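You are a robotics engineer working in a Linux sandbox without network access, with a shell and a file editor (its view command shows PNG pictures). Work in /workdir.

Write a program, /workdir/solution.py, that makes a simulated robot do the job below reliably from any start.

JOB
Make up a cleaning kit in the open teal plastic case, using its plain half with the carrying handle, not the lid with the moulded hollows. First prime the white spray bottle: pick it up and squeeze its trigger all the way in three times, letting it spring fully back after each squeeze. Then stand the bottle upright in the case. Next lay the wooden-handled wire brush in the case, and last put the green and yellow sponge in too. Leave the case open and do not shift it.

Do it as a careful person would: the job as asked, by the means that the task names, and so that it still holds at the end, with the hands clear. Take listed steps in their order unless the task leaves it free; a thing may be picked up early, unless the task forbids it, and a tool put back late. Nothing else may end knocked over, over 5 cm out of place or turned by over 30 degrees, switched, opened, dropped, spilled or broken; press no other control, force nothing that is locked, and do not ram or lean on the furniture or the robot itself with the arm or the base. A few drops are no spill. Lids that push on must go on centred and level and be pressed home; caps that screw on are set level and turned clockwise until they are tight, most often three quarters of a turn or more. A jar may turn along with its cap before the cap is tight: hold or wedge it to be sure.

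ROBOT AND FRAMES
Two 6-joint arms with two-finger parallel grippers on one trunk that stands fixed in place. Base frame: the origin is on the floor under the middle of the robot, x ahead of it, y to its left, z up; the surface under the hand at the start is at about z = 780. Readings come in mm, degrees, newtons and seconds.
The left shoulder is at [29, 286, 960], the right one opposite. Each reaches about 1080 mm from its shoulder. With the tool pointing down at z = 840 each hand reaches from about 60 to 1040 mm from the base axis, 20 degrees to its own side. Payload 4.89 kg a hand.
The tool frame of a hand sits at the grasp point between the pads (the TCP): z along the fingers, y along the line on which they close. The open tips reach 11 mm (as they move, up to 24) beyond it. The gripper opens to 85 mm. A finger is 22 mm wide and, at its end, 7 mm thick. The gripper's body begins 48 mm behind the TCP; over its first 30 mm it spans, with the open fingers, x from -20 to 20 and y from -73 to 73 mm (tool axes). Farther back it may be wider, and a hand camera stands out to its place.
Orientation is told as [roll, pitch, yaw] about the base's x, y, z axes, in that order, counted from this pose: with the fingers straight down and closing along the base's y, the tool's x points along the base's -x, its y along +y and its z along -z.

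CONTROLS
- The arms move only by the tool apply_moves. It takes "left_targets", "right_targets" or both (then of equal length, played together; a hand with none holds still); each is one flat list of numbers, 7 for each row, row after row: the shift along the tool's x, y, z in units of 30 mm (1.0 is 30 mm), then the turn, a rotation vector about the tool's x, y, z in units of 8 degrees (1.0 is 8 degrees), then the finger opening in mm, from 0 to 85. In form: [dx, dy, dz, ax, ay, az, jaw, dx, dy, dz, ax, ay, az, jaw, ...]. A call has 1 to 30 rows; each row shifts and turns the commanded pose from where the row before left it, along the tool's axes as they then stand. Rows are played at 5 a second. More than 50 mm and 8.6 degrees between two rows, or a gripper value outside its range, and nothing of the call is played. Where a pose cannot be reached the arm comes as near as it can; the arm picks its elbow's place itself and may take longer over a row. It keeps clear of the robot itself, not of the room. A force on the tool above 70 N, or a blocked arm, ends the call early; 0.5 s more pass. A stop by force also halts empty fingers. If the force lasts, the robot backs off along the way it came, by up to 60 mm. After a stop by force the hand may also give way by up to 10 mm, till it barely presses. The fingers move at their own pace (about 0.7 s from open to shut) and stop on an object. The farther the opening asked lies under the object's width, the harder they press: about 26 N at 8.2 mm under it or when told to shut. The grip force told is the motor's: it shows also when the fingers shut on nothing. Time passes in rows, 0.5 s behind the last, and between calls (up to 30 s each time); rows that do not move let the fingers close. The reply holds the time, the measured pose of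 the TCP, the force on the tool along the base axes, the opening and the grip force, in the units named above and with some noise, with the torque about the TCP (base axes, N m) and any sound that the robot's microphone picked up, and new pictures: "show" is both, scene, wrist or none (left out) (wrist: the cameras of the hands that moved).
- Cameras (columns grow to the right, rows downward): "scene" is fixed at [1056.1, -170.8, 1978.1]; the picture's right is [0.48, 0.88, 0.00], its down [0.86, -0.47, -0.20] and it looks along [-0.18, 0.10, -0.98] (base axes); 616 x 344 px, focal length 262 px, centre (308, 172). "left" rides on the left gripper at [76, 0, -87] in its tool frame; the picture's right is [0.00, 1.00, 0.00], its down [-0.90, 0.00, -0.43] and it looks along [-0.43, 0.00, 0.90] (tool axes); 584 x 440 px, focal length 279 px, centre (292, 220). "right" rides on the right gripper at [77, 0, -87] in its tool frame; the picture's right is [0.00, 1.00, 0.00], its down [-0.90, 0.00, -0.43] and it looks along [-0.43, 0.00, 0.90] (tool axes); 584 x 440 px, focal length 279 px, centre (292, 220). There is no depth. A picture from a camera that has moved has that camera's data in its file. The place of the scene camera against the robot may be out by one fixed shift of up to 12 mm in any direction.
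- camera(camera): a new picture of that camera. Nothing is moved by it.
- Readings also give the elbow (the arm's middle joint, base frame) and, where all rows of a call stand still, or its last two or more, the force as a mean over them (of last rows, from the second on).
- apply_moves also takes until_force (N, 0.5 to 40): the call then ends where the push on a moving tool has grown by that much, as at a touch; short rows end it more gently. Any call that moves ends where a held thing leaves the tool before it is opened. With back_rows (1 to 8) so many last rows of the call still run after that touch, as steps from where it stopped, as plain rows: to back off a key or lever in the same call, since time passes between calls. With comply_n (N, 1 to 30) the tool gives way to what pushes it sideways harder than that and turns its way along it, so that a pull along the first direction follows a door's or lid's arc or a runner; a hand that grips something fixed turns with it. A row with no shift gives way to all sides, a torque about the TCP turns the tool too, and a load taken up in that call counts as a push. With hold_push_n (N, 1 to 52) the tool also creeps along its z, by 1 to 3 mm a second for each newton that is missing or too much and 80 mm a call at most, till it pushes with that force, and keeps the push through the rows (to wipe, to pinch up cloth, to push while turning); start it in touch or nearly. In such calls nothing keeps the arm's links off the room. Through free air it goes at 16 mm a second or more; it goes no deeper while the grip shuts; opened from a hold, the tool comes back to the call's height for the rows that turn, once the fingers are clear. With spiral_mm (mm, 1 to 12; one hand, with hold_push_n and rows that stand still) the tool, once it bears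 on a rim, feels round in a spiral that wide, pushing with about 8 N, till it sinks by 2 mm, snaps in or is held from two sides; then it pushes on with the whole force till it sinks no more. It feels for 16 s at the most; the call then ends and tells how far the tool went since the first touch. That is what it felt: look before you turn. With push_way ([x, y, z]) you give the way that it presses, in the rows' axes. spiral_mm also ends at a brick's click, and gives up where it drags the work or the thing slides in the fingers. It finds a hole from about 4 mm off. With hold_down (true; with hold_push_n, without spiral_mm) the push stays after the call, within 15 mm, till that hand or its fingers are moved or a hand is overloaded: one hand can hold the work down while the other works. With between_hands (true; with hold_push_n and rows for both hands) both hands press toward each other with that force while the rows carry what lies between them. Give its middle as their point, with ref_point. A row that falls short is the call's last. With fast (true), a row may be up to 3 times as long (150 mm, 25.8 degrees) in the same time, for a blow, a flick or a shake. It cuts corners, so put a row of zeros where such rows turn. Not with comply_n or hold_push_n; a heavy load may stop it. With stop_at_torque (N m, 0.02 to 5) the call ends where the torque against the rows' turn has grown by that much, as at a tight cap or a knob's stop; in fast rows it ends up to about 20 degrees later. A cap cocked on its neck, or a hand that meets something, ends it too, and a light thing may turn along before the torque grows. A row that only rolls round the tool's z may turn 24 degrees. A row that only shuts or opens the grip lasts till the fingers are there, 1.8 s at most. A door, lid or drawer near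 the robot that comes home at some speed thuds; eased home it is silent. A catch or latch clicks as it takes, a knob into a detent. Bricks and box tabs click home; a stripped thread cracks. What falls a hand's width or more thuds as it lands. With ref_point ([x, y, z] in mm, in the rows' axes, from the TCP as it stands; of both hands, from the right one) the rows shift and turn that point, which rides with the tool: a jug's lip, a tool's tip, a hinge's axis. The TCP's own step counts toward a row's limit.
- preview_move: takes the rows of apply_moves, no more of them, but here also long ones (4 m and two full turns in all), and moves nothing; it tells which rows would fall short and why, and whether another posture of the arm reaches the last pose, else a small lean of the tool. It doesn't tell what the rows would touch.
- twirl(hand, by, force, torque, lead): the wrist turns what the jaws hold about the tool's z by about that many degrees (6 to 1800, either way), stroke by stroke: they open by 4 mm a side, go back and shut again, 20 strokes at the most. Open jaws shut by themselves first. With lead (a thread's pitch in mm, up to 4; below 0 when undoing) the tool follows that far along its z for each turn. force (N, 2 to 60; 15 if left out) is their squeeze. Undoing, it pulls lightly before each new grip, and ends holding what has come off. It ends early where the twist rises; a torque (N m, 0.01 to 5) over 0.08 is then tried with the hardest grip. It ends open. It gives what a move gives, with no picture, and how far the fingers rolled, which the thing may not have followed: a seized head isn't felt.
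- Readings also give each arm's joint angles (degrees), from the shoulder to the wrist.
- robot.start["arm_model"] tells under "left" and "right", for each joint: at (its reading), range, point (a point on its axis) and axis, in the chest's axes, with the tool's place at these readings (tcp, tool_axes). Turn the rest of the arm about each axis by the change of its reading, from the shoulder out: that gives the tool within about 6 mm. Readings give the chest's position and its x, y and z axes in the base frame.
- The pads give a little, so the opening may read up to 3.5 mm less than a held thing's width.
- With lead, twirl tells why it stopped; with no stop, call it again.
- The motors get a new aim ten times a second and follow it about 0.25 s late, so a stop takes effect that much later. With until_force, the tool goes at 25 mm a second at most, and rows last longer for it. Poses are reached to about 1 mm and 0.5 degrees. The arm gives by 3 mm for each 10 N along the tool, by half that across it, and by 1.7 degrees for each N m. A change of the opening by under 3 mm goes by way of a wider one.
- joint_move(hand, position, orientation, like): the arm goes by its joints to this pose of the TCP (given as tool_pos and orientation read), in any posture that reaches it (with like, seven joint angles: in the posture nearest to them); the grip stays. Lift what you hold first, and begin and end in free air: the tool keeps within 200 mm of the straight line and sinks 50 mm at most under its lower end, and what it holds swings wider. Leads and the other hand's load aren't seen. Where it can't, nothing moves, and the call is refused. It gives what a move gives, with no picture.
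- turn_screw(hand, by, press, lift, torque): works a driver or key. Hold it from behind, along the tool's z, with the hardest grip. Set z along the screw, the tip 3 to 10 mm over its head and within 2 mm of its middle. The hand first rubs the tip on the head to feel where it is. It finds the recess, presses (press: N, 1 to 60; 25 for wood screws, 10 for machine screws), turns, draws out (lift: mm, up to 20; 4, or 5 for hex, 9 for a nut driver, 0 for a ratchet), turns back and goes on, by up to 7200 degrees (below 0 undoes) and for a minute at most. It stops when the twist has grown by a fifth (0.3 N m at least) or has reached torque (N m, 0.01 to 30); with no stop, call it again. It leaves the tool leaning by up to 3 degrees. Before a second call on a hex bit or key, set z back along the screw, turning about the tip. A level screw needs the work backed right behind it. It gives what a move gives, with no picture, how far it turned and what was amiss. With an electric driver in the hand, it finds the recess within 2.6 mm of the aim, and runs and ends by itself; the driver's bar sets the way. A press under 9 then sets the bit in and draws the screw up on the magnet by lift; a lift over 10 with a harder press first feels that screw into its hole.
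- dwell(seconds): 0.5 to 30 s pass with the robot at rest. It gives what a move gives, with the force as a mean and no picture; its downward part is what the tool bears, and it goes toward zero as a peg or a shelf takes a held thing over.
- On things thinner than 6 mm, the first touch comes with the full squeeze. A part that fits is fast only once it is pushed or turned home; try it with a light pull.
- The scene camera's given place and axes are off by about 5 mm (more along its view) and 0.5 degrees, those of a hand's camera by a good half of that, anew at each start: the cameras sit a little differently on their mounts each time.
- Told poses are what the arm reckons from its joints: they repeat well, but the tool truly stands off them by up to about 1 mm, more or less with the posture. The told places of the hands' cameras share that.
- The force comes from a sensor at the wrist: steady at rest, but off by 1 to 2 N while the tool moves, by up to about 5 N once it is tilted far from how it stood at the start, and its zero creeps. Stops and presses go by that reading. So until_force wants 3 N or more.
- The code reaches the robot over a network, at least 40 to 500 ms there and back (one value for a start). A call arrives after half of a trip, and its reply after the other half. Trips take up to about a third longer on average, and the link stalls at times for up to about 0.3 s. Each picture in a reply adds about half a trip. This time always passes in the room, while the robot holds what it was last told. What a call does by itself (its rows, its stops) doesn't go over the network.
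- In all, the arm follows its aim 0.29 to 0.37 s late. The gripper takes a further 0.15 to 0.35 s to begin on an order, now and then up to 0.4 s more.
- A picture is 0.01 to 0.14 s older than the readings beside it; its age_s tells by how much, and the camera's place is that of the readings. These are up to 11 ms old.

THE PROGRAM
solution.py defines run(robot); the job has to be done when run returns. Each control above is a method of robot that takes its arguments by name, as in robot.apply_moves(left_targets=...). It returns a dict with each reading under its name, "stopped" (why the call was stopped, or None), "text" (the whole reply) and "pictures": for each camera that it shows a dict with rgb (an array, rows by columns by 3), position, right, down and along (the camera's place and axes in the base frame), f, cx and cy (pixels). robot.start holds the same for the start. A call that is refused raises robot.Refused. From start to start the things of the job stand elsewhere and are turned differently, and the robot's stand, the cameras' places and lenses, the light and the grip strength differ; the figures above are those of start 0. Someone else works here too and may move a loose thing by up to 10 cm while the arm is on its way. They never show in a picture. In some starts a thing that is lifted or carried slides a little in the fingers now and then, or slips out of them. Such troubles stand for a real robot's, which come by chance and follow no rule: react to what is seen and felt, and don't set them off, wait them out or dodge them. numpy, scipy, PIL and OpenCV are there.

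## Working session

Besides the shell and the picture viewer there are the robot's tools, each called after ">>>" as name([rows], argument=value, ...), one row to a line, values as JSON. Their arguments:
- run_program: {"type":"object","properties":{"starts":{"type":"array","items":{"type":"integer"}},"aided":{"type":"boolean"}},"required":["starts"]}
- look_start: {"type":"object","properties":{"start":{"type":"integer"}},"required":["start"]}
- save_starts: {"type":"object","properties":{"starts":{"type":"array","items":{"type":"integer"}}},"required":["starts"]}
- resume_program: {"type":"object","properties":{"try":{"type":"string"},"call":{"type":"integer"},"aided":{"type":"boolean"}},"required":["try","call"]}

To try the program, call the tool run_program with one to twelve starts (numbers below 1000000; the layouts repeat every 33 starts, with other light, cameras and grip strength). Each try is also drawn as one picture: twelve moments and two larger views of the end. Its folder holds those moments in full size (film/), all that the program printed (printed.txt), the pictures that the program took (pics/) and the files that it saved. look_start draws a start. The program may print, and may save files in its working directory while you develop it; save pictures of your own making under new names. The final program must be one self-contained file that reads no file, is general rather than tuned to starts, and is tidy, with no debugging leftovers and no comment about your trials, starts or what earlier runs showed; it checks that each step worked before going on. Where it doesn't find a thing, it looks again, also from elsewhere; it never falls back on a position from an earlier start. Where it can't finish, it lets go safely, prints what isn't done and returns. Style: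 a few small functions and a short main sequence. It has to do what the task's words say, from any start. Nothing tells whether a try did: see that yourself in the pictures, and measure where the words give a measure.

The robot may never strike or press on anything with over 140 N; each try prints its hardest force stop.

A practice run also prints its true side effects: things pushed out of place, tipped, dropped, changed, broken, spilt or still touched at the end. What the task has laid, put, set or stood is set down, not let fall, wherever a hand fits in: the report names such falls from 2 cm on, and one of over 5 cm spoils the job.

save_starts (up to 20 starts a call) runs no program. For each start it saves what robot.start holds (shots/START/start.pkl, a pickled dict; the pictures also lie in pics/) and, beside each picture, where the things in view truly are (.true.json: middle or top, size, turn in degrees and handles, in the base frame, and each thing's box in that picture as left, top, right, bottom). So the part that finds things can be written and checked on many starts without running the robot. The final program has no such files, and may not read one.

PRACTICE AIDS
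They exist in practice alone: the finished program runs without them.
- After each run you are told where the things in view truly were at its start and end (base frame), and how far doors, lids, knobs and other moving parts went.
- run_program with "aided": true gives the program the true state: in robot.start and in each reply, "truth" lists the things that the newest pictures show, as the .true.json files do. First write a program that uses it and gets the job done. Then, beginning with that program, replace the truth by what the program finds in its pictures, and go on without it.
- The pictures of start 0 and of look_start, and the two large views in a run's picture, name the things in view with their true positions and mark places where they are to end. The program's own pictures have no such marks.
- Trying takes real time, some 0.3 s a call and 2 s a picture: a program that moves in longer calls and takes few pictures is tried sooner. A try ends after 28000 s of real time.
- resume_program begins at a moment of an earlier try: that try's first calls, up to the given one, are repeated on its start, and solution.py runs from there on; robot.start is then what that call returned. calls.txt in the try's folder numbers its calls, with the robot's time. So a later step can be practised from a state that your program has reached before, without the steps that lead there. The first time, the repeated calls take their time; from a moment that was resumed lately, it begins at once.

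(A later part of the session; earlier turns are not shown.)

>>> run_program(starts=[188,189,190,191,192,193,194,195,196,197,198,199])

```text
start 188: the program ran to its end; ended at 346 s after 131 calls; force stops 0; side effects: none; picture: runs/038_start188/film.png
truly, at the start (base frame, mm): spray bottle middle [788.0, 4.0, 915.0], turned -31.0 degrees; spray bottle trigger middle [757.0, 23.0, 1005.0], turned to -0.0 degrees (shut 0.0, open 20.0); teal tool case top [845.0, -378.0, 788.0], turned 124.0 degrees; wire brush middle [564.0, 9.0, 800.0], turned 44.0 degrees; sponge middle [728.0, 134.0, 796.0]; tool case middle [873.0, -357.0, 816.0], turned 127.0 degrees; steel surface plate middle [417.0, 35.0, 786.0], turned -45.0 degrees; inner tool case latch middle [463.0, -509.0, 894.0], turned to 17.0 degrees (shut 0.0, open 100.0); tester test key middle [849.0, 286.0, 852.0], slid to -0.0 (shut 0.0, open 2.0)
truly, at the end (base frame, mm): spray bottle middle [856.0, -465.0, 923.0], turned -52.0 degrees; spray bottle trigger middle [834.0, -436.0, 1013.0], turned to -0.0 degrees (shut 0.0, open 20.0); teal tool case top [845.0, -378.0, 788.0], turned 124.0 degrees; wire brush middle [859.0, -346.0, 802.0], turned 120.0 degrees; sponge middle [778.0, -353.0, 804.0]; tool case middle [873.0, -357.0, 816.0], turned 127.0 degrees; inner tool case latch middle [463.0, -509.0, 894.0], turned to 17.0 degrees (shut 0.0, open 100.0); outer tool case latch middle [618.0, -712.0, 894.0], turned to 17.0 degrees (shut 0.0, open 100.0); tool case lid middle [658.0, -520.0, 816.0], turned to 175.0 degrees (shut 0.0, open 175.0)
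truly, parts that move: spray bottle trigger turns from 0 (shut) to 20 (open) degrees: -0 at the start, -0 to 20 on the way, -0 at the end; inner tool case latch turns from 0 (shut) to 100 (open) degrees: 17 at the start, 17 to 17 on the way, 17 at the end; tester test key slides from 0 (shut) to 2 (open) mm: -0 at the start, -0 to -0 on the way, -0 at the end; tool case lid turns from 0 (shut) to 175 (open) degrees: 175 at the start, 175 to 175 on the way, 175 at the end; tester run key slides from 0 (shut) to 2 (open) mm: -0 at the start, -0 to -0 on the way, -0 at the end; outer tool case latch turns from 0 (shut) to 100 (open) degrees: 17 at the start, 17 to 17 on the way, 17 at the end
Setback: the brush is no longer between the fingers.
The bottle is primed and the kit is packed.

start 189: the program ran to its end; ended at 593 s after 185 calls; force stops 0; side effects: none; picture: runs/038_start189/film.png
truly, at the start (base frame, mm): spray bottle middle [708.0, 39.0, 915.0], turned 110.0 degrees; spray bottle trigger middle [721.0, 4.0, 1005.0], turned to -0.0 degrees (shut 0.0, open 20.0); teal tool case top [986.0, -264.0, 788.0], turned -103.0 degrees; wire brush middle [770.0, 354.0, 800.0], turned 49.0 degrees; sponge middle [764.0, 170.0, 796.0]; tool case middle [951.0, -259.0, 816.0], turned -100.0 degrees; tester test key middle [885.0, 322.0, 852.0], slid to -0.0 (shut 0.0, open 2.0); tester run key middle [951.0, 255.0, 852.0], slid to -0.0 (shut 0.0, open 2.0); steel surface plate middle [453.0, 71.0, 786.0], turned -45.0 degrees
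truly, at the end (base frame, mm): spray bottle middle [1027.0, -180.0, 923.0], turned -175.0 degrees; teal tool case top [986.0, -264.0, 788.0], turned -103.0 degrees; wire brush middle [942.0, -244.0, 808.0], turned 89.0 degrees; sponge middle [1014.0, -302.0, 804.0]; tool case middle [951.0, -259.0, 816.0], turned -100.0 degrees
truly, parts that move: spray bottle trigger turns from 0 (shut) to 20 (open) degrees: -0 at the start, -0 to 20 on the way, -0 at the end; tester test key slides from 0 (shut) to 2 (open) mm: -0 at the start, -0 to -0 on the way, -0 at the end; tester run key slides from 0 (shut) to 2 (open) mm: -0 at the start, -0 to -0 on the way, -0 at the end; tool case lid turns from 0 (shut) to 175 (open) degrees: 175 at the start, 175 to 175 on the way, 175 at the end; outer tool case latch turns from 0 (shut) to 100 (open) degrees: 17 at the start, 17 to 17 on the way, 17 at the end; inner tool case latch turns from 0 (shut) to 100 (open) degrees: 17 at the start, 17 to 17 on the way, 17 at the end
Setback: cannot see the brush.
Setback: the bottle is not where it was expected.
The bottle is primed and the kit is packed.

start 190: the program ran to its end; ended at 348 s after 130 calls; force stops 0; side effects: none; picture: runs/038_start190/film.png
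truly, at the start (base frame, mm): spray bottle middle [809.0, 23.0, 915.0], turned 40.0 degrees; teal tool case top [914.0, -233.0, 788.0], turned -143.0 degrees; wire brush middle [598.0, 348.0, 800.0], turned 44.0 degrees; sponge middle [764.0, 170.0, 796.0]; tool case middle [892.0, -206.0, 816.0], turned -140.0 degrees; tester test key middle [885.0, 322.0, 852.0], slid to -0.0 (shut 0.0, open 2.0); tester run key middle [951.0, 255.0, 852.0], slid to -0.0 (shut 0.0, open 2.0); steel surface plate middle [453.0, 71.0, 786.0], turned -45.0 degrees
truly, at the end (base frame, mm): spray bottle middle [998.0, -211.0, 923.0], turned -156.0 degrees; spray bottle trigger middle [1031.0, -195.0, 1013.0], turned to -0.0 degrees (shut 0.0, open 20.0); teal tool case top [914.0, -233.0, 788.0], turned -143.0 degrees; wire brush middle [888.0, -193.0, 802.0], turned 38.0 degrees; sponge middle [886.0, -294.0, 804.0]; tool case middle [892.0, -206.0, 816.0], turned -140.0 degrees
truly, parts that move: tester test key slides from 0 (shut) to 2 (open) mm: -0 at the start, -0 to -0 on the way, -0 at the end; tester run key slides from 0 (shut) to 2 (open) mm: -0 at the start, -0 to -0 on the way, -0 at the end; spray bottle trigger turns from 0 (shut) to 20 (open) degrees: -0 at the start, -0 to 20 on the way, -0 at the end; tool case lid turns from 0 (shut) to 175 (open) degrees: 175 at the start, 175 to 175 on the way, 175 at the end; outer tool case latch turns from 0 (shut) to 100 (open) degrees: 17 at the start, 17 to 17 on the way, 17 at the end; inner tool case latch turns from 0 (shut) to 100 (open) degrees: 17 at the start, 17 to 17 on the way, 17 at the end
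Setback: the brush is no longer between the fingers.
The bottle is primed and the kit is packed.

start 191: the program ran to its end; ended at 357 s after 120 calls; force stops 0; side effects: none; picture: runs/038_start191/film.png
truly, at the start (base frame, mm): spray bottle middle [846.0, 30.0, 915.0], turned 142.0 degrees; spray bottle trigger middle [875.0, 8.0, 1005.0], turned to -0.0 degrees (shut 0.0, open 20.0); teal tool case top [1005.0, -354.0, 788.0], turned -122.0 degrees; wire brush middle [608.0, 103.0, 800.0], turned -39.0 degrees; sponge middle [764.0, 170.0, 796.0]; tool case middle [975.0, -338.0, 816.0], turned -119.0 degrees; steel surface plate middle [453.0, 71.0, 786.0], turned -45.0 degrees
truly, at the end (base frame, mm): spray bottle middle [1006.0, -431.0, 923.0], turned -164.0 degrees; teal tool case top [1005.0, -354.0, 788.0], turned -122.0 degrees; wire brush middle [967.0, -332.0, 808.0], turned 53.0 degrees; sponge middle [1054.0, -339.0, 804.0]; tool case middle [975.0, -338.0, 816.0], turned -119.0 degrees
truly, parts that move: spray bottle trigger turns from 0 (shut) to 20 (open) degrees: -0 at the start, -0 to 20 on the way, -0 at the end; tester run key slides from 0 (shut) to 2 (open) mm: -0 at the start, -0 to -0 on the way, -0 at the end; tester test key slides from 0 (shut) to 2 (open) mm: -0 at the start, -0 to -0 on the way, -0 at the end; tool case lid turns from 0 (shut) to 175 (open) degrees: 175 at the start, 175 to 175 on the way, 175 at the end; outer tool case latch turns from 0 (shut) to 100 (open) degrees: 17 at the start, 17 to 17 on the way, 17 at the end; inner tool case latch turns from 0 (shut) to 100 (open) degrees: 17 at the start, 17 to 17 on the way, 17 at the end
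The bottle is primed and the kit is packed.

start 192: the program ran to its end; ended at 322 s after 109 calls; force stops 0; side effects: none; picture: runs/038_start192/film.png
truly, at the start (base frame, mm): spray bottle middle [803.0, 145.0, 915.0], turned 37.0 degrees; spray bottle trigger middle [773.0, 123.0, 1005.0], turned to -0.0 degrees (shut 0.0, open 20.0); teal tool case top [909.0, -218.0, 788.0], turned -135.0 degrees; wire brush middle [641.0, 151.0, 800.0], turned -38.0 degrees; sponge middle [728.0, 205.0, 796.0]; tool case middle [883.0, -195.0, 816.0], turned -131.0 degrees; steel surface plate middle [417.0, 106.0, 786.0], turned -45.0 degrees; tester test key middle [849.0, 357.0, 852.0], slid to -0.0 (shut 0.0, open 2.0); tester run key middle [916.0, 291.0, 852.0], slid to -0.0 (shut 0.0, open 2.0)
truly, at the end (base frame, mm): spray bottle middle [988.0, -181.0, 923.0], turned -147.0 degrees; spray bottle trigger middle [1019.0, -161.0, 1013.0], turned to -0.0 degrees (shut 0.0, open 20.0); teal tool case top [909.0, -218.0, 788.0], turned -135.0 degrees; wire brush middle [886.0, -185.0, 808.0], turned 48.0 degrees; sponge middle [895.0, -287.0, 804.0]; tool case middle [883.0, -195.0, 816.0], turned -131.0 degrees
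truly, parts that move: spray bottle trigger turns from 0 (shut) to 20 (open) degrees: -0 at the start, -0 to 20 on the way, -0 at the end; tester test key slides from 0 (shut) to 2 (open) mm: -0 at the start, -0 to -0 on the way, -0 at the end; tester run key slides from 0 (shut) to 2 (open) mm: -0 at the start, -0 to -0 on the way, -0 at the end; tool case lid turns from 0 (shut) to 175 (open) degrees: 175 at the start, 175 to 175 on the way, 175 at the end; outer tool case latch turns from 0 (shut) to 100 (open) degrees: 17 at the start, 17 to 17 on the way, 17 at the end; inner tool case latch turns from 0 (shut) to 100 (open) degrees: 17 at the start, 17 to 17 on the way, 17 at the end
The bottle is primed and the kit is packed.

start 193: the program ran to its end; ended at 355 s after 131 calls; force stops 0; side effects: none; picture: runs/038_start193/film.png
truly, at the start (base frame, mm): spray bottle middle [749.0, -147.0, 915.0], turned -134.0 degrees; teal tool case top [973.0, -419.0, 788.0], turned -157.0 degrees; wire brush middle [777.0, 352.0, 800.0], turned -98.0 degrees; sponge middle [764.0, 99.0, 796.0]; tool case middle [958.0, -388.0, 816.0], turned -154.0 degrees; steel surface plate middle [453.0, 0.0, 786.0], turned -45.0 degrees; tester test key middle [884.0, 251.0, 852.0], slid to -0.0 (shut 0.0, open 2.0)
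truly, at the end (base frame, mm): spray bottle middle [1034.0, -336.0, 923.0], turned -155.0 degrees; teal tool case top [973.0, -419.0, 788.0], turned -157.0 degrees; wire brush middle [995.0, -441.0, 802.0], turned -151.0 degrees; sponge middle [882.0, -416.0, 804.0]; tool case middle [958.0, -388.0, 816.0], turned -154.0 degrees
truly, parts that move: tester test key slides from 0 (shut) to 2 (open) mm: -0 at the start, -0 to -0 on the way, -0 at the end; spray bottle trigger turns from 0 (shut) to 20 (open) degrees: -0 at the start, -0 to 20 on the way, -0 at the end; tester run key slides from 0 (shut) to 2 (open) mm: -0 at the start, -0 to -0 on the way, -0 at the end; tool case lid turns from 0 (shut) to 175 (open) degrees: 175 at the start, 175 to 175 on the way, 175 at the end; carton bottom flap turns from -100 (shut) to 30 (open) degrees: 0.1 at the start, 0.1 to 0.1 on the way, 0.1 at the end; carton end flap turns from -70 (shut) to 40 (open) degrees: -0.1 at the start, -0.1 to -0.1 on the way, -0.1 at the end; carton top flap turns from -60 (shut) to 65 (open) degrees: 0 at the start, 0 to 0 on the way, 0 at the end; inner tool case latch turns from 0 (shut) to 100 (open) degrees: 17 at the start, 17 to 17 on the way, 17 at the end
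Setback: the brush is no longer between the fingers.
The bottle is primed and the kit is packed.

start 194: the program ran to its end; ended at 227 s after 90 calls; force stops 0; side effects: none; picture: runs/038_start194/film.png
truly, at the start (base frame, mm): spray bottle middle [772.0, -33.0, 915.0], turned -136.0 degrees; spray bottle trigger middle [798.0, -7.0, 1005.0], turned to -0.0 degrees (shut 0.0, open 20.0); teal tool case top [1000.0, -329.0, 788.0], turned 156.0 degrees; wire brush middle [672.0, 336.0, 800.0], turned -143.0 degrees; sponge middle [799.0, 134.0, 796.0]; tool case middle [1012.0, -297.0, 816.0], turned 159.0 degrees; steel surface plate middle [488.0, 35.0, 786.0], turned -45.0 degrees; inner tool case latch middle [745.0, -642.0, 894.0], turned to 17.0 degrees (shut 0.0, open 100.0)
truly, at the end (base frame, mm): spray bottle middle [1045.0, -386.0, 923.0], turned 174.0 degrees; spray bottle trigger middle [1081.0, -390.0, 1013.0], turned to -0.0 degrees (shut 0.0, open 20.0); teal tool case top [1000.0, -329.0, 788.0], turned 156.0 degrees; wire brush middle [1010.0, -293.0, 808.0], turned 159.0 degrees; sponge middle [931.0, -346.0, 804.0]; tool case middle [1012.0, -297.0, 816.0], turned 159.0 degrees
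truly, parts that move: spray bottle trigger turns from 0 (shut) to 20 (open) degrees: -0 at the start, -0 to 20 on the way, -0 at the end; inner tool case latch turns from 0 (shut) to 100 (open) degrees: 17 at the start, 17 to 17 on the way, 17 at the end; tool case lid turns from 0 (shut) to 175 (open) degrees: 175 at the start, 175 to 175 on the way, 175 at the end; tester run key slides from 0 (shut) to 2 (open) mm: -0 at the start, -0 to -0 on the way, -0 at the end; tester test key slides from 0 (shut) to 2 (open) mm: -0 at the start, -0 to -0 on the way, -0 at the end; outer tool case latch turns from 0 (shut) to 100 (open) degrees: 17 at the start, 17 to 17 on the way, 17 at the end
The bottle is primed and the kit is packed.

start 195: the program ran to its end; ended at 305 s after 108 calls; force stops 0; side effects: none; picture: runs/038_start195/film.png
truly, at the start (base frame, mm): spray bottle middle [1008.0, 141.0, 915.0], turned 25.0 degrees; spray bottle trigger middle [975.0, 126.0, 1005.0], turned to -0.0 degrees (shut 0.0, open 20.0); teal tool case top [882.0, -235.0, 788.0], turned -76.0 degrees; wire brush middle [595.0, 237.0, 800.0], turned -165.0 degrees; sponge middle [728.0, 134.0, 796.0]; tool case middle [849.0, -245.0, 816.0], turned -73.0 degrees; steel surface plate middle [417.0, 35.0, 786.0], turned -45.0 degrees
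truly, at the end (base frame, mm): spray bottle middle [925.0, -307.0, 923.0], turned -163.0 degrees; spray bottle trigger middle [960.0, -297.0, 1013.0], turned to -0.0 degrees (shut 0.0, open 20.0); teal tool case top [882.0, -235.0, 788.0], turned -76.0 degrees; wire brush middle [829.0, -236.0, 808.0], turned 99.0 degrees; sponge middle [905.0, -185.0, 804.0]; tool case middle [849.0, -245.0, 816.0], turned -73.0 degrees
truly, parts that move: spray bottle trigger turns from 0 (shut) to 20 (open) degrees: -0 at the start, -0 to 20 on the way, -0 at the end; tester test key slides from 0 (shut) to 2 (open) mm: -0 at the start, -0 to -0 on the way, -0 at the end; tester run key slides from 0 (shut) to 2 (open) mm: -0 at the start, -0 to -0 on the way, -0 at the end; outer tool case latch turns from 0 (shut) to 100 (open) degrees: 17 at the start, 17 to 17 on the way, 17 at the end; grinder collet turns from 0 (shut) to 360 (open) degrees: 0 at the start, 0 to 0 on the way, 0 at the end; tool case lid turns from 0 (shut) to 175 (open) degrees: 175 at the start, 175 to 175 on the way, 175 at the end; grinder switch slides from 0 (shut) to 12 (open) mm: 0 at the start, 0 to 0 on the way, 0 at the end; inner tool case latch turns from 0 (shut) to 100 (open) degrees: 17 at the start, 17 to 17 on the way, 17 at the end
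The bottle is primed and the kit is packed.

start 196: the program ran to its end; ended at 268 s after 92 calls; force stops 0; side effects: none; picture: runs/038_start196/film.png
truly, at the start (base frame, mm): spray bottle middle [831.0, 26.0, 915.0], turned -138.0 degrees; teal tool case top [921.0, -365.0, 788.0], turned -103.0 degrees; wire brush middle [703.0, 301.0, 800.0], turned -134.0 degrees; sponge middle [728.0, 134.0, 796.0]; tool case middle [887.0, -360.0, 816.0], turned -100.0 degrees; tester test key middle [849.0, 286.0, 852.0], slid to -0.0 (shut 0.0, open 2.0); tester run key middle [916.0, 220.0, 852.0], slid to -0.0 (shut 0.0, open 2.0); steel surface plate middle [417.0, 35.0, 786.0], turned -45.0 degrees
truly, at the end (base frame, mm): spray bottle middle [970.0, -289.0, 923.0], turned -114.0 degrees; spray bottle trigger middle [985.0, -255.0, 1013.0], turned to -0.0 degrees (shut 0.0, open 20.0); teal tool case top [921.0, -365.0, 788.0], turned -103.0 degrees; wire brush middle [883.0, -367.0, 808.0], turned -99.0 degrees; sponge middle [950.0, -431.0, 804.0]; tool case middle [887.0, -360.0, 816.0], turned -100.0 degrees
truly, parts that move: tester test key slides from 0 (shut) to 2 (open) mm: -0 at the start, -0 to -0 on the way, -0 at the end; tester run key slides from 0 (shut) to 2 (open) mm: -0 at the start, -0 to -0 on the way, -0 at the end; spray bottle trigger turns from 0 (shut) to 20 (open) degrees: -0 at the start, -0 to 20 on the way, -0 at the end; tool case lid turns from 0 (shut) to 175 (open) degrees: 175 at the start, 175 to 175 on the way, 175 at the end; outer tool case latch turns from 0 (shut) to 100 (open) degrees: 17 at the start, 17 to 17 on the way, 17 at the end; inner tool case latch turns from 0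 (shut) to 100 (open) degrees: 17 at the start, 17 to 17 on the way, 17 at the end; grinder switch slides from 0 (shut) to 12 (open) mm: 0 at the start, 0 to 0 on the way, 0 at the end
The bottle is primed and the kit is packed.

start 197: the program ran to its end; ended at 564 s after 198 calls; force stops 0; side effects: none; picture: runs/038_start197/film.png
truly, at the start (base frame, mm): spray bottle middle [662.0, 77.0, 915.0], turned -101.0 degrees; spray bottle trigger middle [669.0, 113.0, 1005.0], turned to -0.0 degrees (shut 0.0, open 20.0); teal tool case top [894.0, -249.0, 788.0], turned -52.0 degrees; wire brush middle [660.0, 404.0, 800.0], turned -164.0 degrees; sponge middle [728.0, 205.0, 796.0]; tool case middle [868.0, -272.0, 816.0], turned -49.0 degrees; steel surface plate middle [417.0, 106.0, 786.0], turned -45.0 degrees; tester test key middle [849.0, 357.0, 852.0], slid to -0.0 (shut 0.0, open 2.0); tester run key middle [916.0, 291.0, 852.0], slid to -0.0 (shut 0.0, open 2.0)
truly, at the end (base frame, mm): spray bottle middle [869.0, -149.0, 923.0], turned 131.0 degrees; teal tool case top [894.0, -249.0, 788.0], turned -52.0 degrees; wire brush middle [860.0, -270.0, 808.0], turned 123.0 degrees; sponge middle [956.0, -275.0, 804.0]; tool case middle [868.0, -272.0, 816.0], turned -49.0 degrees
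truly, parts that move: spray bottle trigger turns from 0 (shut) to 20 (open) degrees: -0 at the start, -0 to 20 on the way, -0 at the end; tester test key slides from 0 (shut) to 2 (open) mm: -0 at the start, -0 to -0 on the way, -0 at the end; tester run key slides from 0 (shut) to 2 (open) mm: -0 at the start, -0 to -0 on the way, -0 at the end; tool case lid turns from 0 (shut) to 175 (open) degrees: 175 at the start, 175 to 175 on the way, 175 at the end; outer tool case latch turns from 0 (shut) to 100 (open) degrees: 17 at the start, 17 to 17 on the way, 17 at the end; inner tool case latch turns from 0 (shut) to 100 (open) degrees: 17 at the start, 17 to 17 on the way, 17 at the end
Setback: the bottle is no longer between the fingers.
Setback: the bottle is no longer between the fingers.
Setback: the bottle is no longer between the fingers.
Setback: the brush is no longer between the fingers.
The bottle is primed and the kit is packed.

start 198: the program ran to its end; ended at 259 s after 90 calls; force stops 0; side effects: none; picture: runs/038_start198/film.png
truly, at the start (base frame, mm): spray bottle middle [738.0, -5.0, 915.0], turned -156.0 degrees; teal tool case top [969.0, -408.0, 788.0], turned -19.0 degrees; wire brush middle [705.0, 332.0, 800.0], turned 27.0 degrees; sponge middle [728.0, 134.0, 796.0]; tool case middle [959.0, -441.0, 816.0], turned -16.0 degrees; steel surface plate middle [417.0, 35.0, 786.0], turned -45.0 degrees; tester test key middle [849.0, 286.0, 852.0], slid to -0.0 (shut 0.0, open 2.0)
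truly, at the end (base frame, mm): spray bottle middle [1037.0, -389.0, 923.0], turned 179.0 degrees; spray bottle trigger middle [1074.0, -389.0, 1013.0], turned to -0.0 degrees (shut 0.0, open 20.0); teal tool case top [969.0, -408.0, 788.0], turned -19.0 degrees; wire brush middle [958.0, -446.0, 808.0], turned -16.0 degrees; sponge middle [910.0, -354.0, 804.0]; tool case middle [959.0, -441.0, 816.0], turned -16.0 degrees
truly, parts that move: tester test key slides from 0 (shut) to 2 (open) mm: -0 at the start, -0 to -0 on the way, -0 at the end; spray bottle trigger turns from 0 (shut) to 20 (open) degrees: -0 at the start, -0 to 20 on the way, -0 at the end; outer tool case latch turns from 0 (shut) to 100 (open) degrees: 17 at the start, 17 to 17 on the way, 17 at the end; tester run key slides from 0 (shut) to 2 (open) mm: -0 at the start, -0 to -0 on the way, -0 at the end; tool case lid turns from 0 (shut) to 175 (open) degrees: 175 at the start, 175 to 175 on the way, 175 at the end; carton bottom flap turns from -100 (shut) to 30 (open) degrees: 0.1 at the start, 0.1 to 0.1 on the way, 0.1 at the end; inner tool case latch turns from 0 (shut) to 100 (open) degrees: 17 at the start, 17 to 17 on the way, 17 at the end
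The bottle is primed and the kit is packed.

start 199: the program ran to its end; ended at 514 s after 170 calls; force stops 0; side effects: none; picture: runs/038_start199/film.png
truly, at the start (base frame, mm): spray bottle middle [567.0, -15.0, 915.0], turned 175.0 degrees; spray bottle trigger middle [604.0, -19.0, 1005.0], turned to -0.0 degrees (shut 0.0, open 20.0); teal tool case top [896.0, -334.0, 788.0], turned -36.0 degrees; wire brush middle [643.0, 400.0, 800.0], turned -131.0 degrees; sponge middle [693.0, 170.0, 796.0]; tool case middle [877.0, -363.0, 816.0], turned -33.0 degrees; steel surface plate middle [382.0, 71.0, 786.0], turned -45.0 degrees; tester test key middle [814.0, 322.0, 852.0], slid to -0.0 (shut 0.0, open 2.0); tester run key middle [880.0, 255.0, 852.0], slid to -0.0 (shut 0.0, open 2.0)
truly, at the end (base frame, mm): spray bottle middle [860.0, -259.0, 923.0], turned 150.0 degrees; spray bottle trigger middle [891.0, -277.0, 1013.0], turned to -0.0 degrees (shut 0.0, open 20.0); teal tool case top [909.0, -342.0, 788.0], turned -33.0 degrees; wire brush middle [882.0, -375.0, 808.0], turned 142.0 degrees; sponge middle [975.0, -347.0, 804.0]; tool case middle [892.0, -372.0, 816.0], turned -30.0 degrees
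truly, parts that move: spray bottle trigger turns from 0 (shut) to 20 (open) degrees: -0 at the start, -0 to 20 on the way, -0 at the end; tester test key slides from 0 (shut) to 2 (open) mm: -0 at the start, -0 to -0 on the way, -0 at the end; tester run key slides from 0 (shut) to 2 (open) mm: -0 at the start, -0 to -0 on the way, -0 at the end; outer tool case latch turns from 0 (shut) to 100 (open) degrees: 17 at the start, 17 to 17.3 on the way, 17.3 at the end; tool case lid turns from 0 (shut) to 175 (open) degrees: 175 at the start, 175 to 175 on the way, 175 at the end; inner tool case latch turns from 0 (shut) to 100 (open) degrees: 17.1 at the start, 17.1 to 17.1 on the way, 17.1 at the end; grinder switch slides from 0 (shut) to 12 (open) mm: 0 at the start, 0 to 0 on the way, 0 at the end
Setback: the bottle is no longer between the fingers.
The bottle is primed and the kit is packed.
```

```bash
cd /workdir; ls runs | tail -15; ls runs/038_start199 runs/038_start199/film; cat runs/038_start199/printed.txt; cat runs/038_start189/printed.txt; cmp solution.py dev/sol_038.py; wc solution.py
```

```text
037_start185
037_start186
037_start187
038_start188
038_start189
038_start190
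038_start191
038_start192
038_start193
038_start194
038_start195
038_start196
038_start197
038_start198
038_start199
runs/038_start199:
calls.txt
film
film.png
pics
printed.txt
solution.py

runs/038_start199/film:
00_0s.png
01_30s.png
02_53s.png
03_76s.png
04_98s.png
05_128s.png
06_175s.png
07_248s.png
08_284s.png
09_376s.png
10_448s.png
11_514s.png
Setback: the bottle is no longer between the fingers.
The bottle is primed and the kit is packed.
Setback: cannot see the brush.
Setback: the bottle is not where it was expected.
The bottle is primed and the kit is packed.
 1172  7114 56927 solution.py
```

View /workdir/runs/038_start199/film.png

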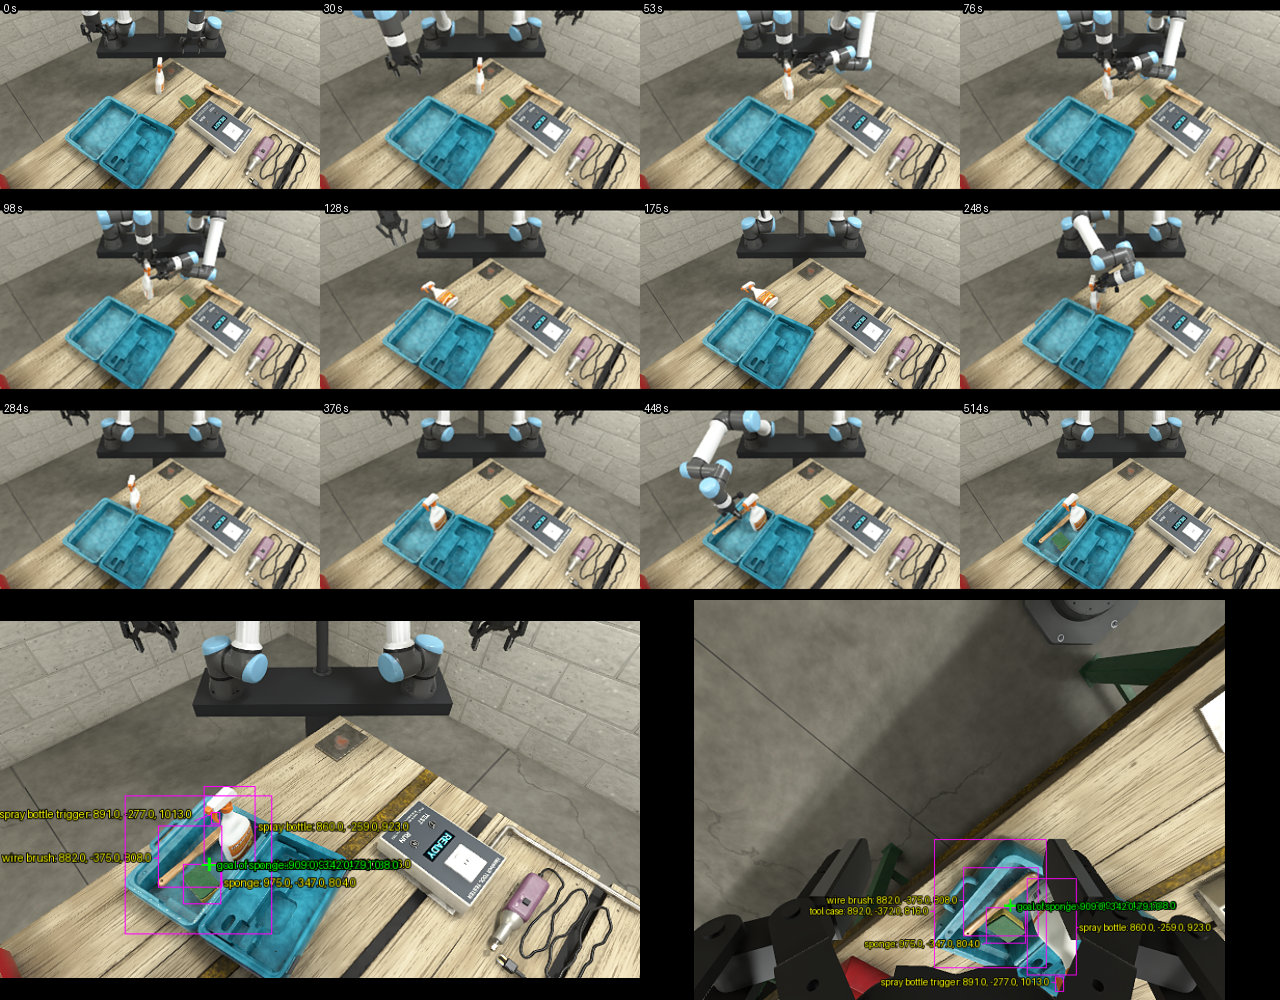

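```bash
cd /workdir; python3 - <<'E'
from PIL import Image
import numpy as np, glob, cv2
fs=sorted(glob.glob('runs/038_start199/film/*.png'))
ims=[np.array(Image.open(f).convert('RGB')) for f in fs]
print(ims[0].shape)
def teal(im):
    h=cv2.cvtColor(im,cv2.COLOR_RGB2HSV)
    return (h[...,0]>85)&(h[...,0]<105)&(h[...,1]>110)
for f,im in zip(fs,ims):
    m=teal(im); H=m.shape[0]; m[:int(H*0.42)]=0
    ys,xs=np.nonzero(m)
    print(f[-12:], np.percentile(xs,[0.1,99.9]), np.percentile(ys,[0.1,99.9]), m.sum())
H,W=ims[0].shape[:2]
crop=lambda im: cv2.resize(im[int(H*0.3):,int(W*0.15):int(W*0.62)],None,fx=1.6,fy=1.6)
rows=[np.hstack([crop(ims[i]) for i in r]) for r in ([4,5,6],[7,8,9])]
Image.fromarray(np.vstack(rows)).save('view/a.png')
E
cat runs/038_start199/calls.txt | cut -c1-160 | sed -n 30,110p
```

```text
(400, 640, 3)
lm/00_0s.png [133.    448.429] [194. 376.] 20572
m/01_30s.png [134. 447.] [194.828 376.   ] 20829
m/02_53s.png [134. 447.] [194.825 376.   ] 20826
m/03_76s.png [134. 447.] [194.806 376.   ] 20807
m/04_98s.png [134. 447.] [194.804 376.   ] 20805
/05_128s.png [129. 447.] [198. 377.] 20830
/06_175s.png [129.    448.416] [197. 376.] 20585
/07_248s.png [129. 447.] [198. 377.] 20811
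/08_284s.png [129. 447.] [198. 377.] 20763
/09_376s.png [128.025 447.   ] [204. 377.] 19026
/10_448s.png [128.331 447.   ] [205. 377.] 18332
/11_514s.png [129. 449.] [198.691 377.   ] 17692
30 79.2 s apply_moves
31 80.2 s apply_moves
32 81.8 s apply_moves
33 82.7 s apply_moves
34 84.9 s apply_moves
35 84.9 s camera
36 86.2 s apply_moves
37 92.2 s apply_moves
38 93.7 s apply_moves
39 95.3 s apply_moves
40 96.2 s apply_moves
41 97.9 s apply_moves
42 98.8 s apply_moves
43 100.9 s apply_moves
44 101.0 s camera
45 102.3 s apply_moves
46 108.5 s apply_moves
47 119.1 s apply_moves
48 120.6 s dwell
49 122.2 s apply_moves
50 124.5 s apply_moves
51 127.7 s apply_moves
52 129.2 s apply_moves
53 133.2 s apply_moves
54 133.2 s camera
55 133.4 s camera
56 133.6 s camera
57 137.4 s apply_moves
58 137.4 s camera
59 141.6 s apply_moves
60 144.0 s apply_moves
61 144.0 s camera
62 147.2 s apply_moves
63 147.2 s camera
64 172.7 s apply_moves
65 174.9 s apply_moves
66 174.9 s camera
67 175.1 s camera
68 175.3 s camera
69 178.9 s apply_moves
70 181.3 s apply_moves
71 181.4 s camera
72 183.5 s apply_moves
73 183.5 s camera
74 215.7 s apply_moves
75 222.5 s apply_moves
76 223.8 s apply_moves
77 223.9 s camera
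78 225.2 s apply_moves
79 230.1 s apply_moves
80 232.1 s apply_moves
81 240.2 s apply_moves
82 248.5 s apply_moves
83 250.3 s apply_moves
84 254.8 s apply_moves
85 261.0 s apply_moves
86 262.5 s apply_moves
87 265.7 s apply_moves
88 265.8 s camera
89 265.9 s camera
90 266.1 s camera
91 270.6 s apply_moves
92 270.6 s camera
93 274.0 s apply_moves
94 276.2 s apply_moves
95 276.3 s camera
96 279.4 s apply_moves
97 279.5 s camera
98 284.0 s apply_moves
99 287.0 s apply_moves
100 287.0 s camera
101 290.2 s apply_moves
102 290.2 s camera
103 322.6 s apply_moves
104 326.8 s apply_moves
105 326.8 s camera
106 328.2 s apply_moves
107 333.1 s apply_moves
108 334.8 s apply_moves
109 336.4 s apply_moves
110 347.3 s apply_moves
```

View /workdir/view/a.png

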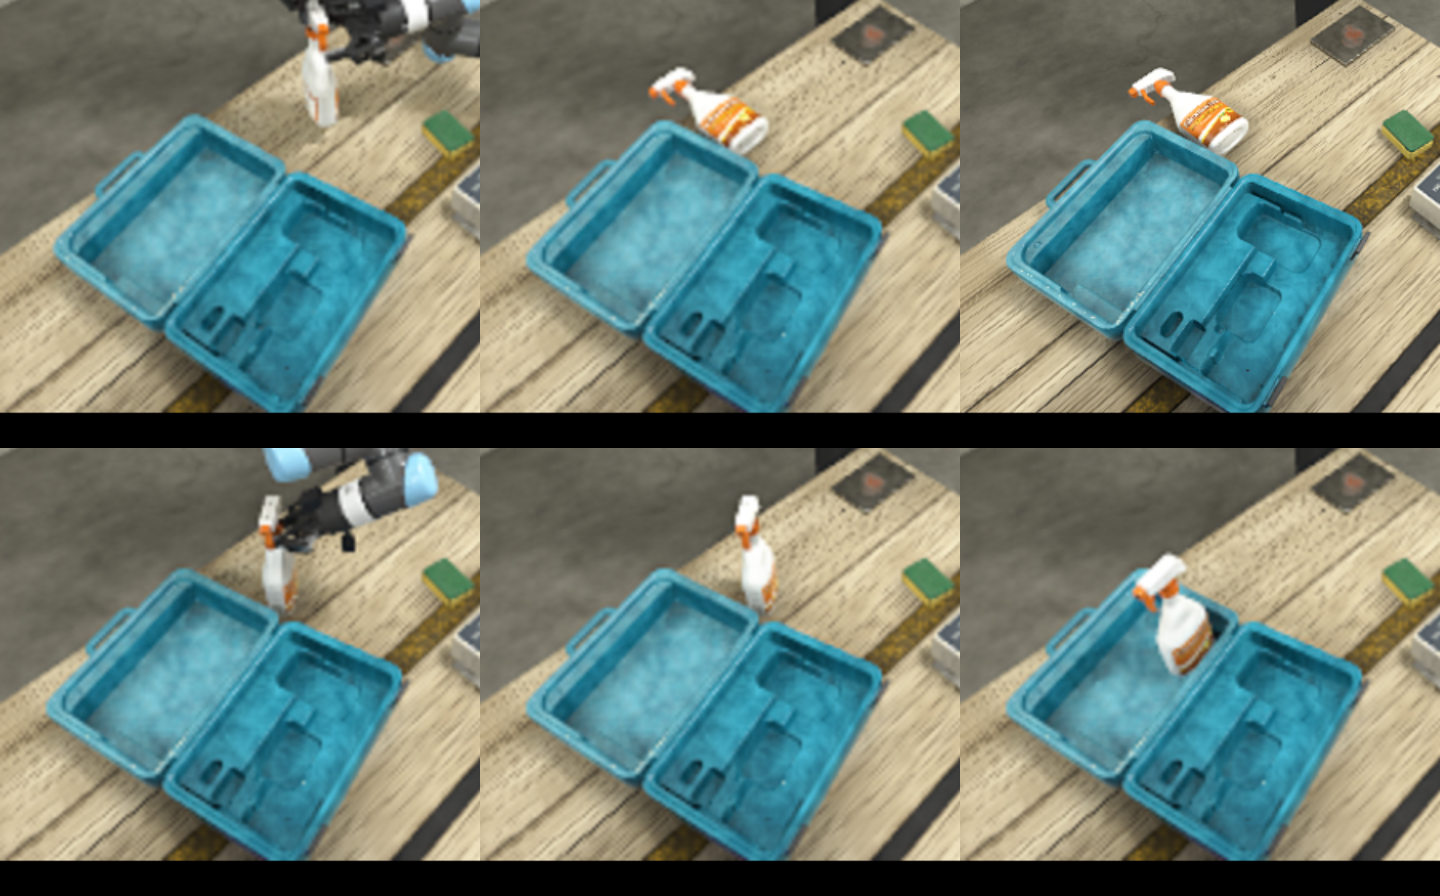

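View /workdir/runs/038_start189/film.png

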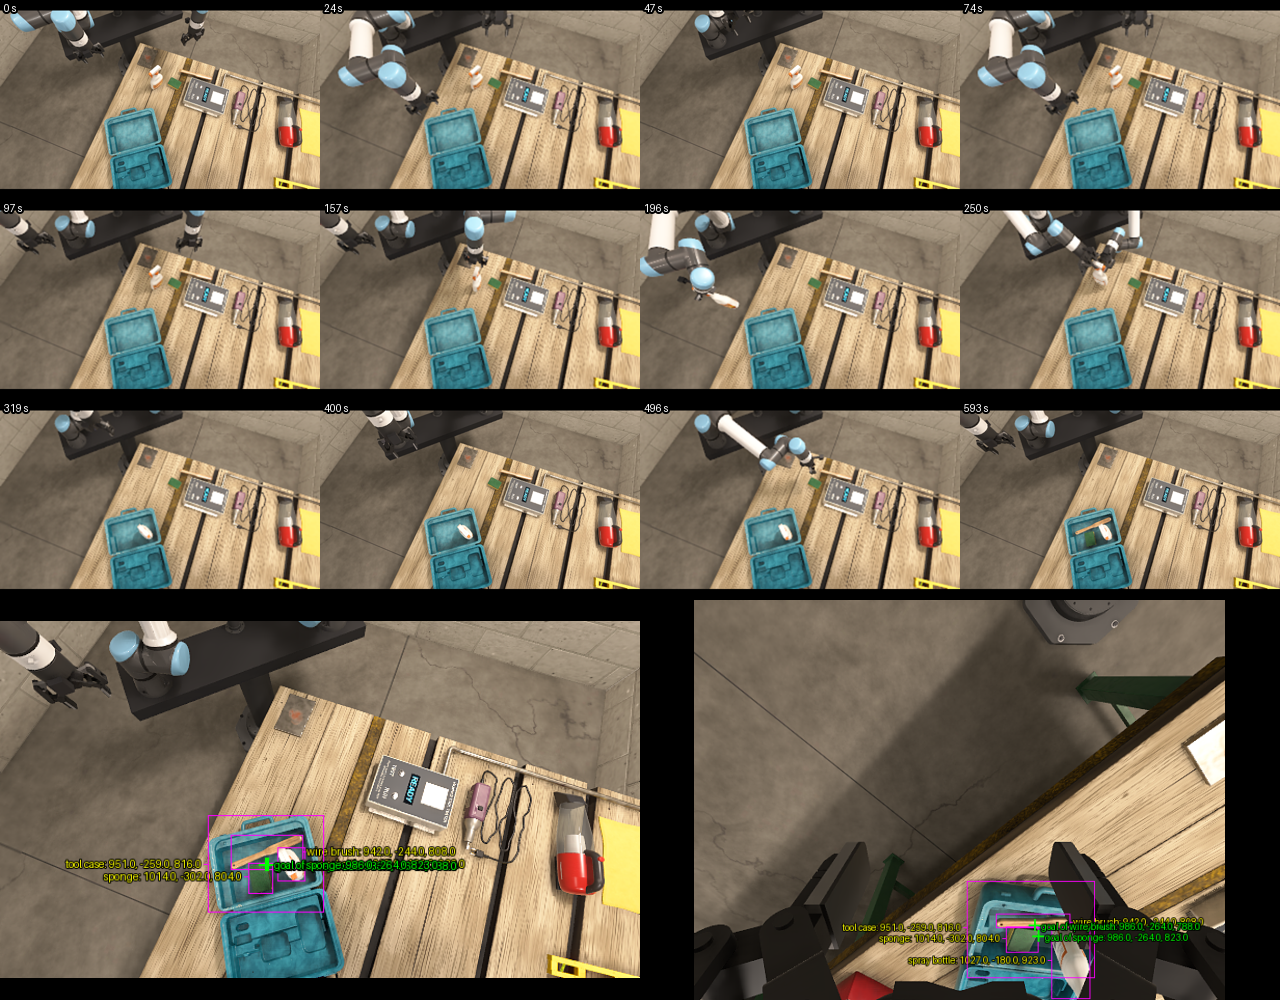

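```bash
cd /workdir; python3 - <<'E'
from PIL import Image, ImageDraw
import numpy as np, glob, cv2
tiles=[]
for s in range(188,200):
    f=sorted(glob.glob(f'runs/038_start{s}/film/*.png'))[-1]
    im=np.array(Image.open(f).convert('RGB'))
    h=cv2.cvtColor(im,cv2.COLOR_RGB2HSV)
    m=(h[...,0]>85)&(h[...,0]<105)&(h[...,1]>130)
    n,lab,st,c=cv2.connectedComponentsWithStats(cv2.morphologyEx(m.astype(np.uint8),cv2.MORPH_CLOSE,np.ones((9,9))))
    k=1+np.argmax(st[1:,4]); cx,cy=map(int,c[k])
    P=np.pad(im,((150,150),(150,150),(0,0)))
    t=cv2.resize(P[cy+150-120:cy+150+100,cx+150-135:cx+150+135],(380,310),interpolation=cv2.INTER_CUBIC)
    t=Image.fromarray(t); ImageDraw.Draw(t).text((4,4),str(s),fill=(255,255,0)); tiles.append(np.array(t))
Image.fromarray(np.vstack([np.hstack(tiles[i:i+4]) for i in (0,4,8)])).save('view/b.png')
E
ls runs/038_start189/pics | head -40; head -30 runs/038_start189/calls.txt
```

```text
000_left.json
000_left.png
000_right.json
000_right.png
000_scene.json
000_scene.png
004_left.json
004_left.png
005_right.json
005_right.png
006_scene.json
006_scene.png
008_right.json
008_right.png
013_left.json
013_left.png
014_right.json
014_right.png
015_scene.json
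015_scene.png
019_left.json
019_left.png
020_right.json
020_right.png
021_scene.json
021_scene.png
025_left.json
025_left.png
026_right.json
026_right.png
027_scene.json
027_scene.png
029_right.json
029_right.png
034_left.json
034_left.png
035_right.json
035_right.png
036_scene.json
036_scene.png
1 4.3 s apply_moves
2 7.7 s apply_moves
3 8.1 s camera
4 8.9 s camera
5 9.6 s camera
6 14.4 s apply_moves
7 14.9 s camera
8 24.1 s apply_moves
9 27.1 s apply_moves
10 27.5 s camera
11 28.2 s camera
12 28.9 s camera
13 41.0 s apply_moves
14 44.5 s apply_moves
15 45.0 s camera
16 45.8 s camera
17 46.5 s camera
18 56.3 s apply_moves
19 58.9 s apply_moves
20 59.3 s camera
21 60.0 s camera
22 60.7 s camera
23 65.6 s apply_moves
24 66.0 s camera
25 74.5 s apply_moves
26 77.4 s apply_moves
27 77.8 s camera
28 78.6 s camera
29 79.3 s camera
30 83.1 s apply_moves
```

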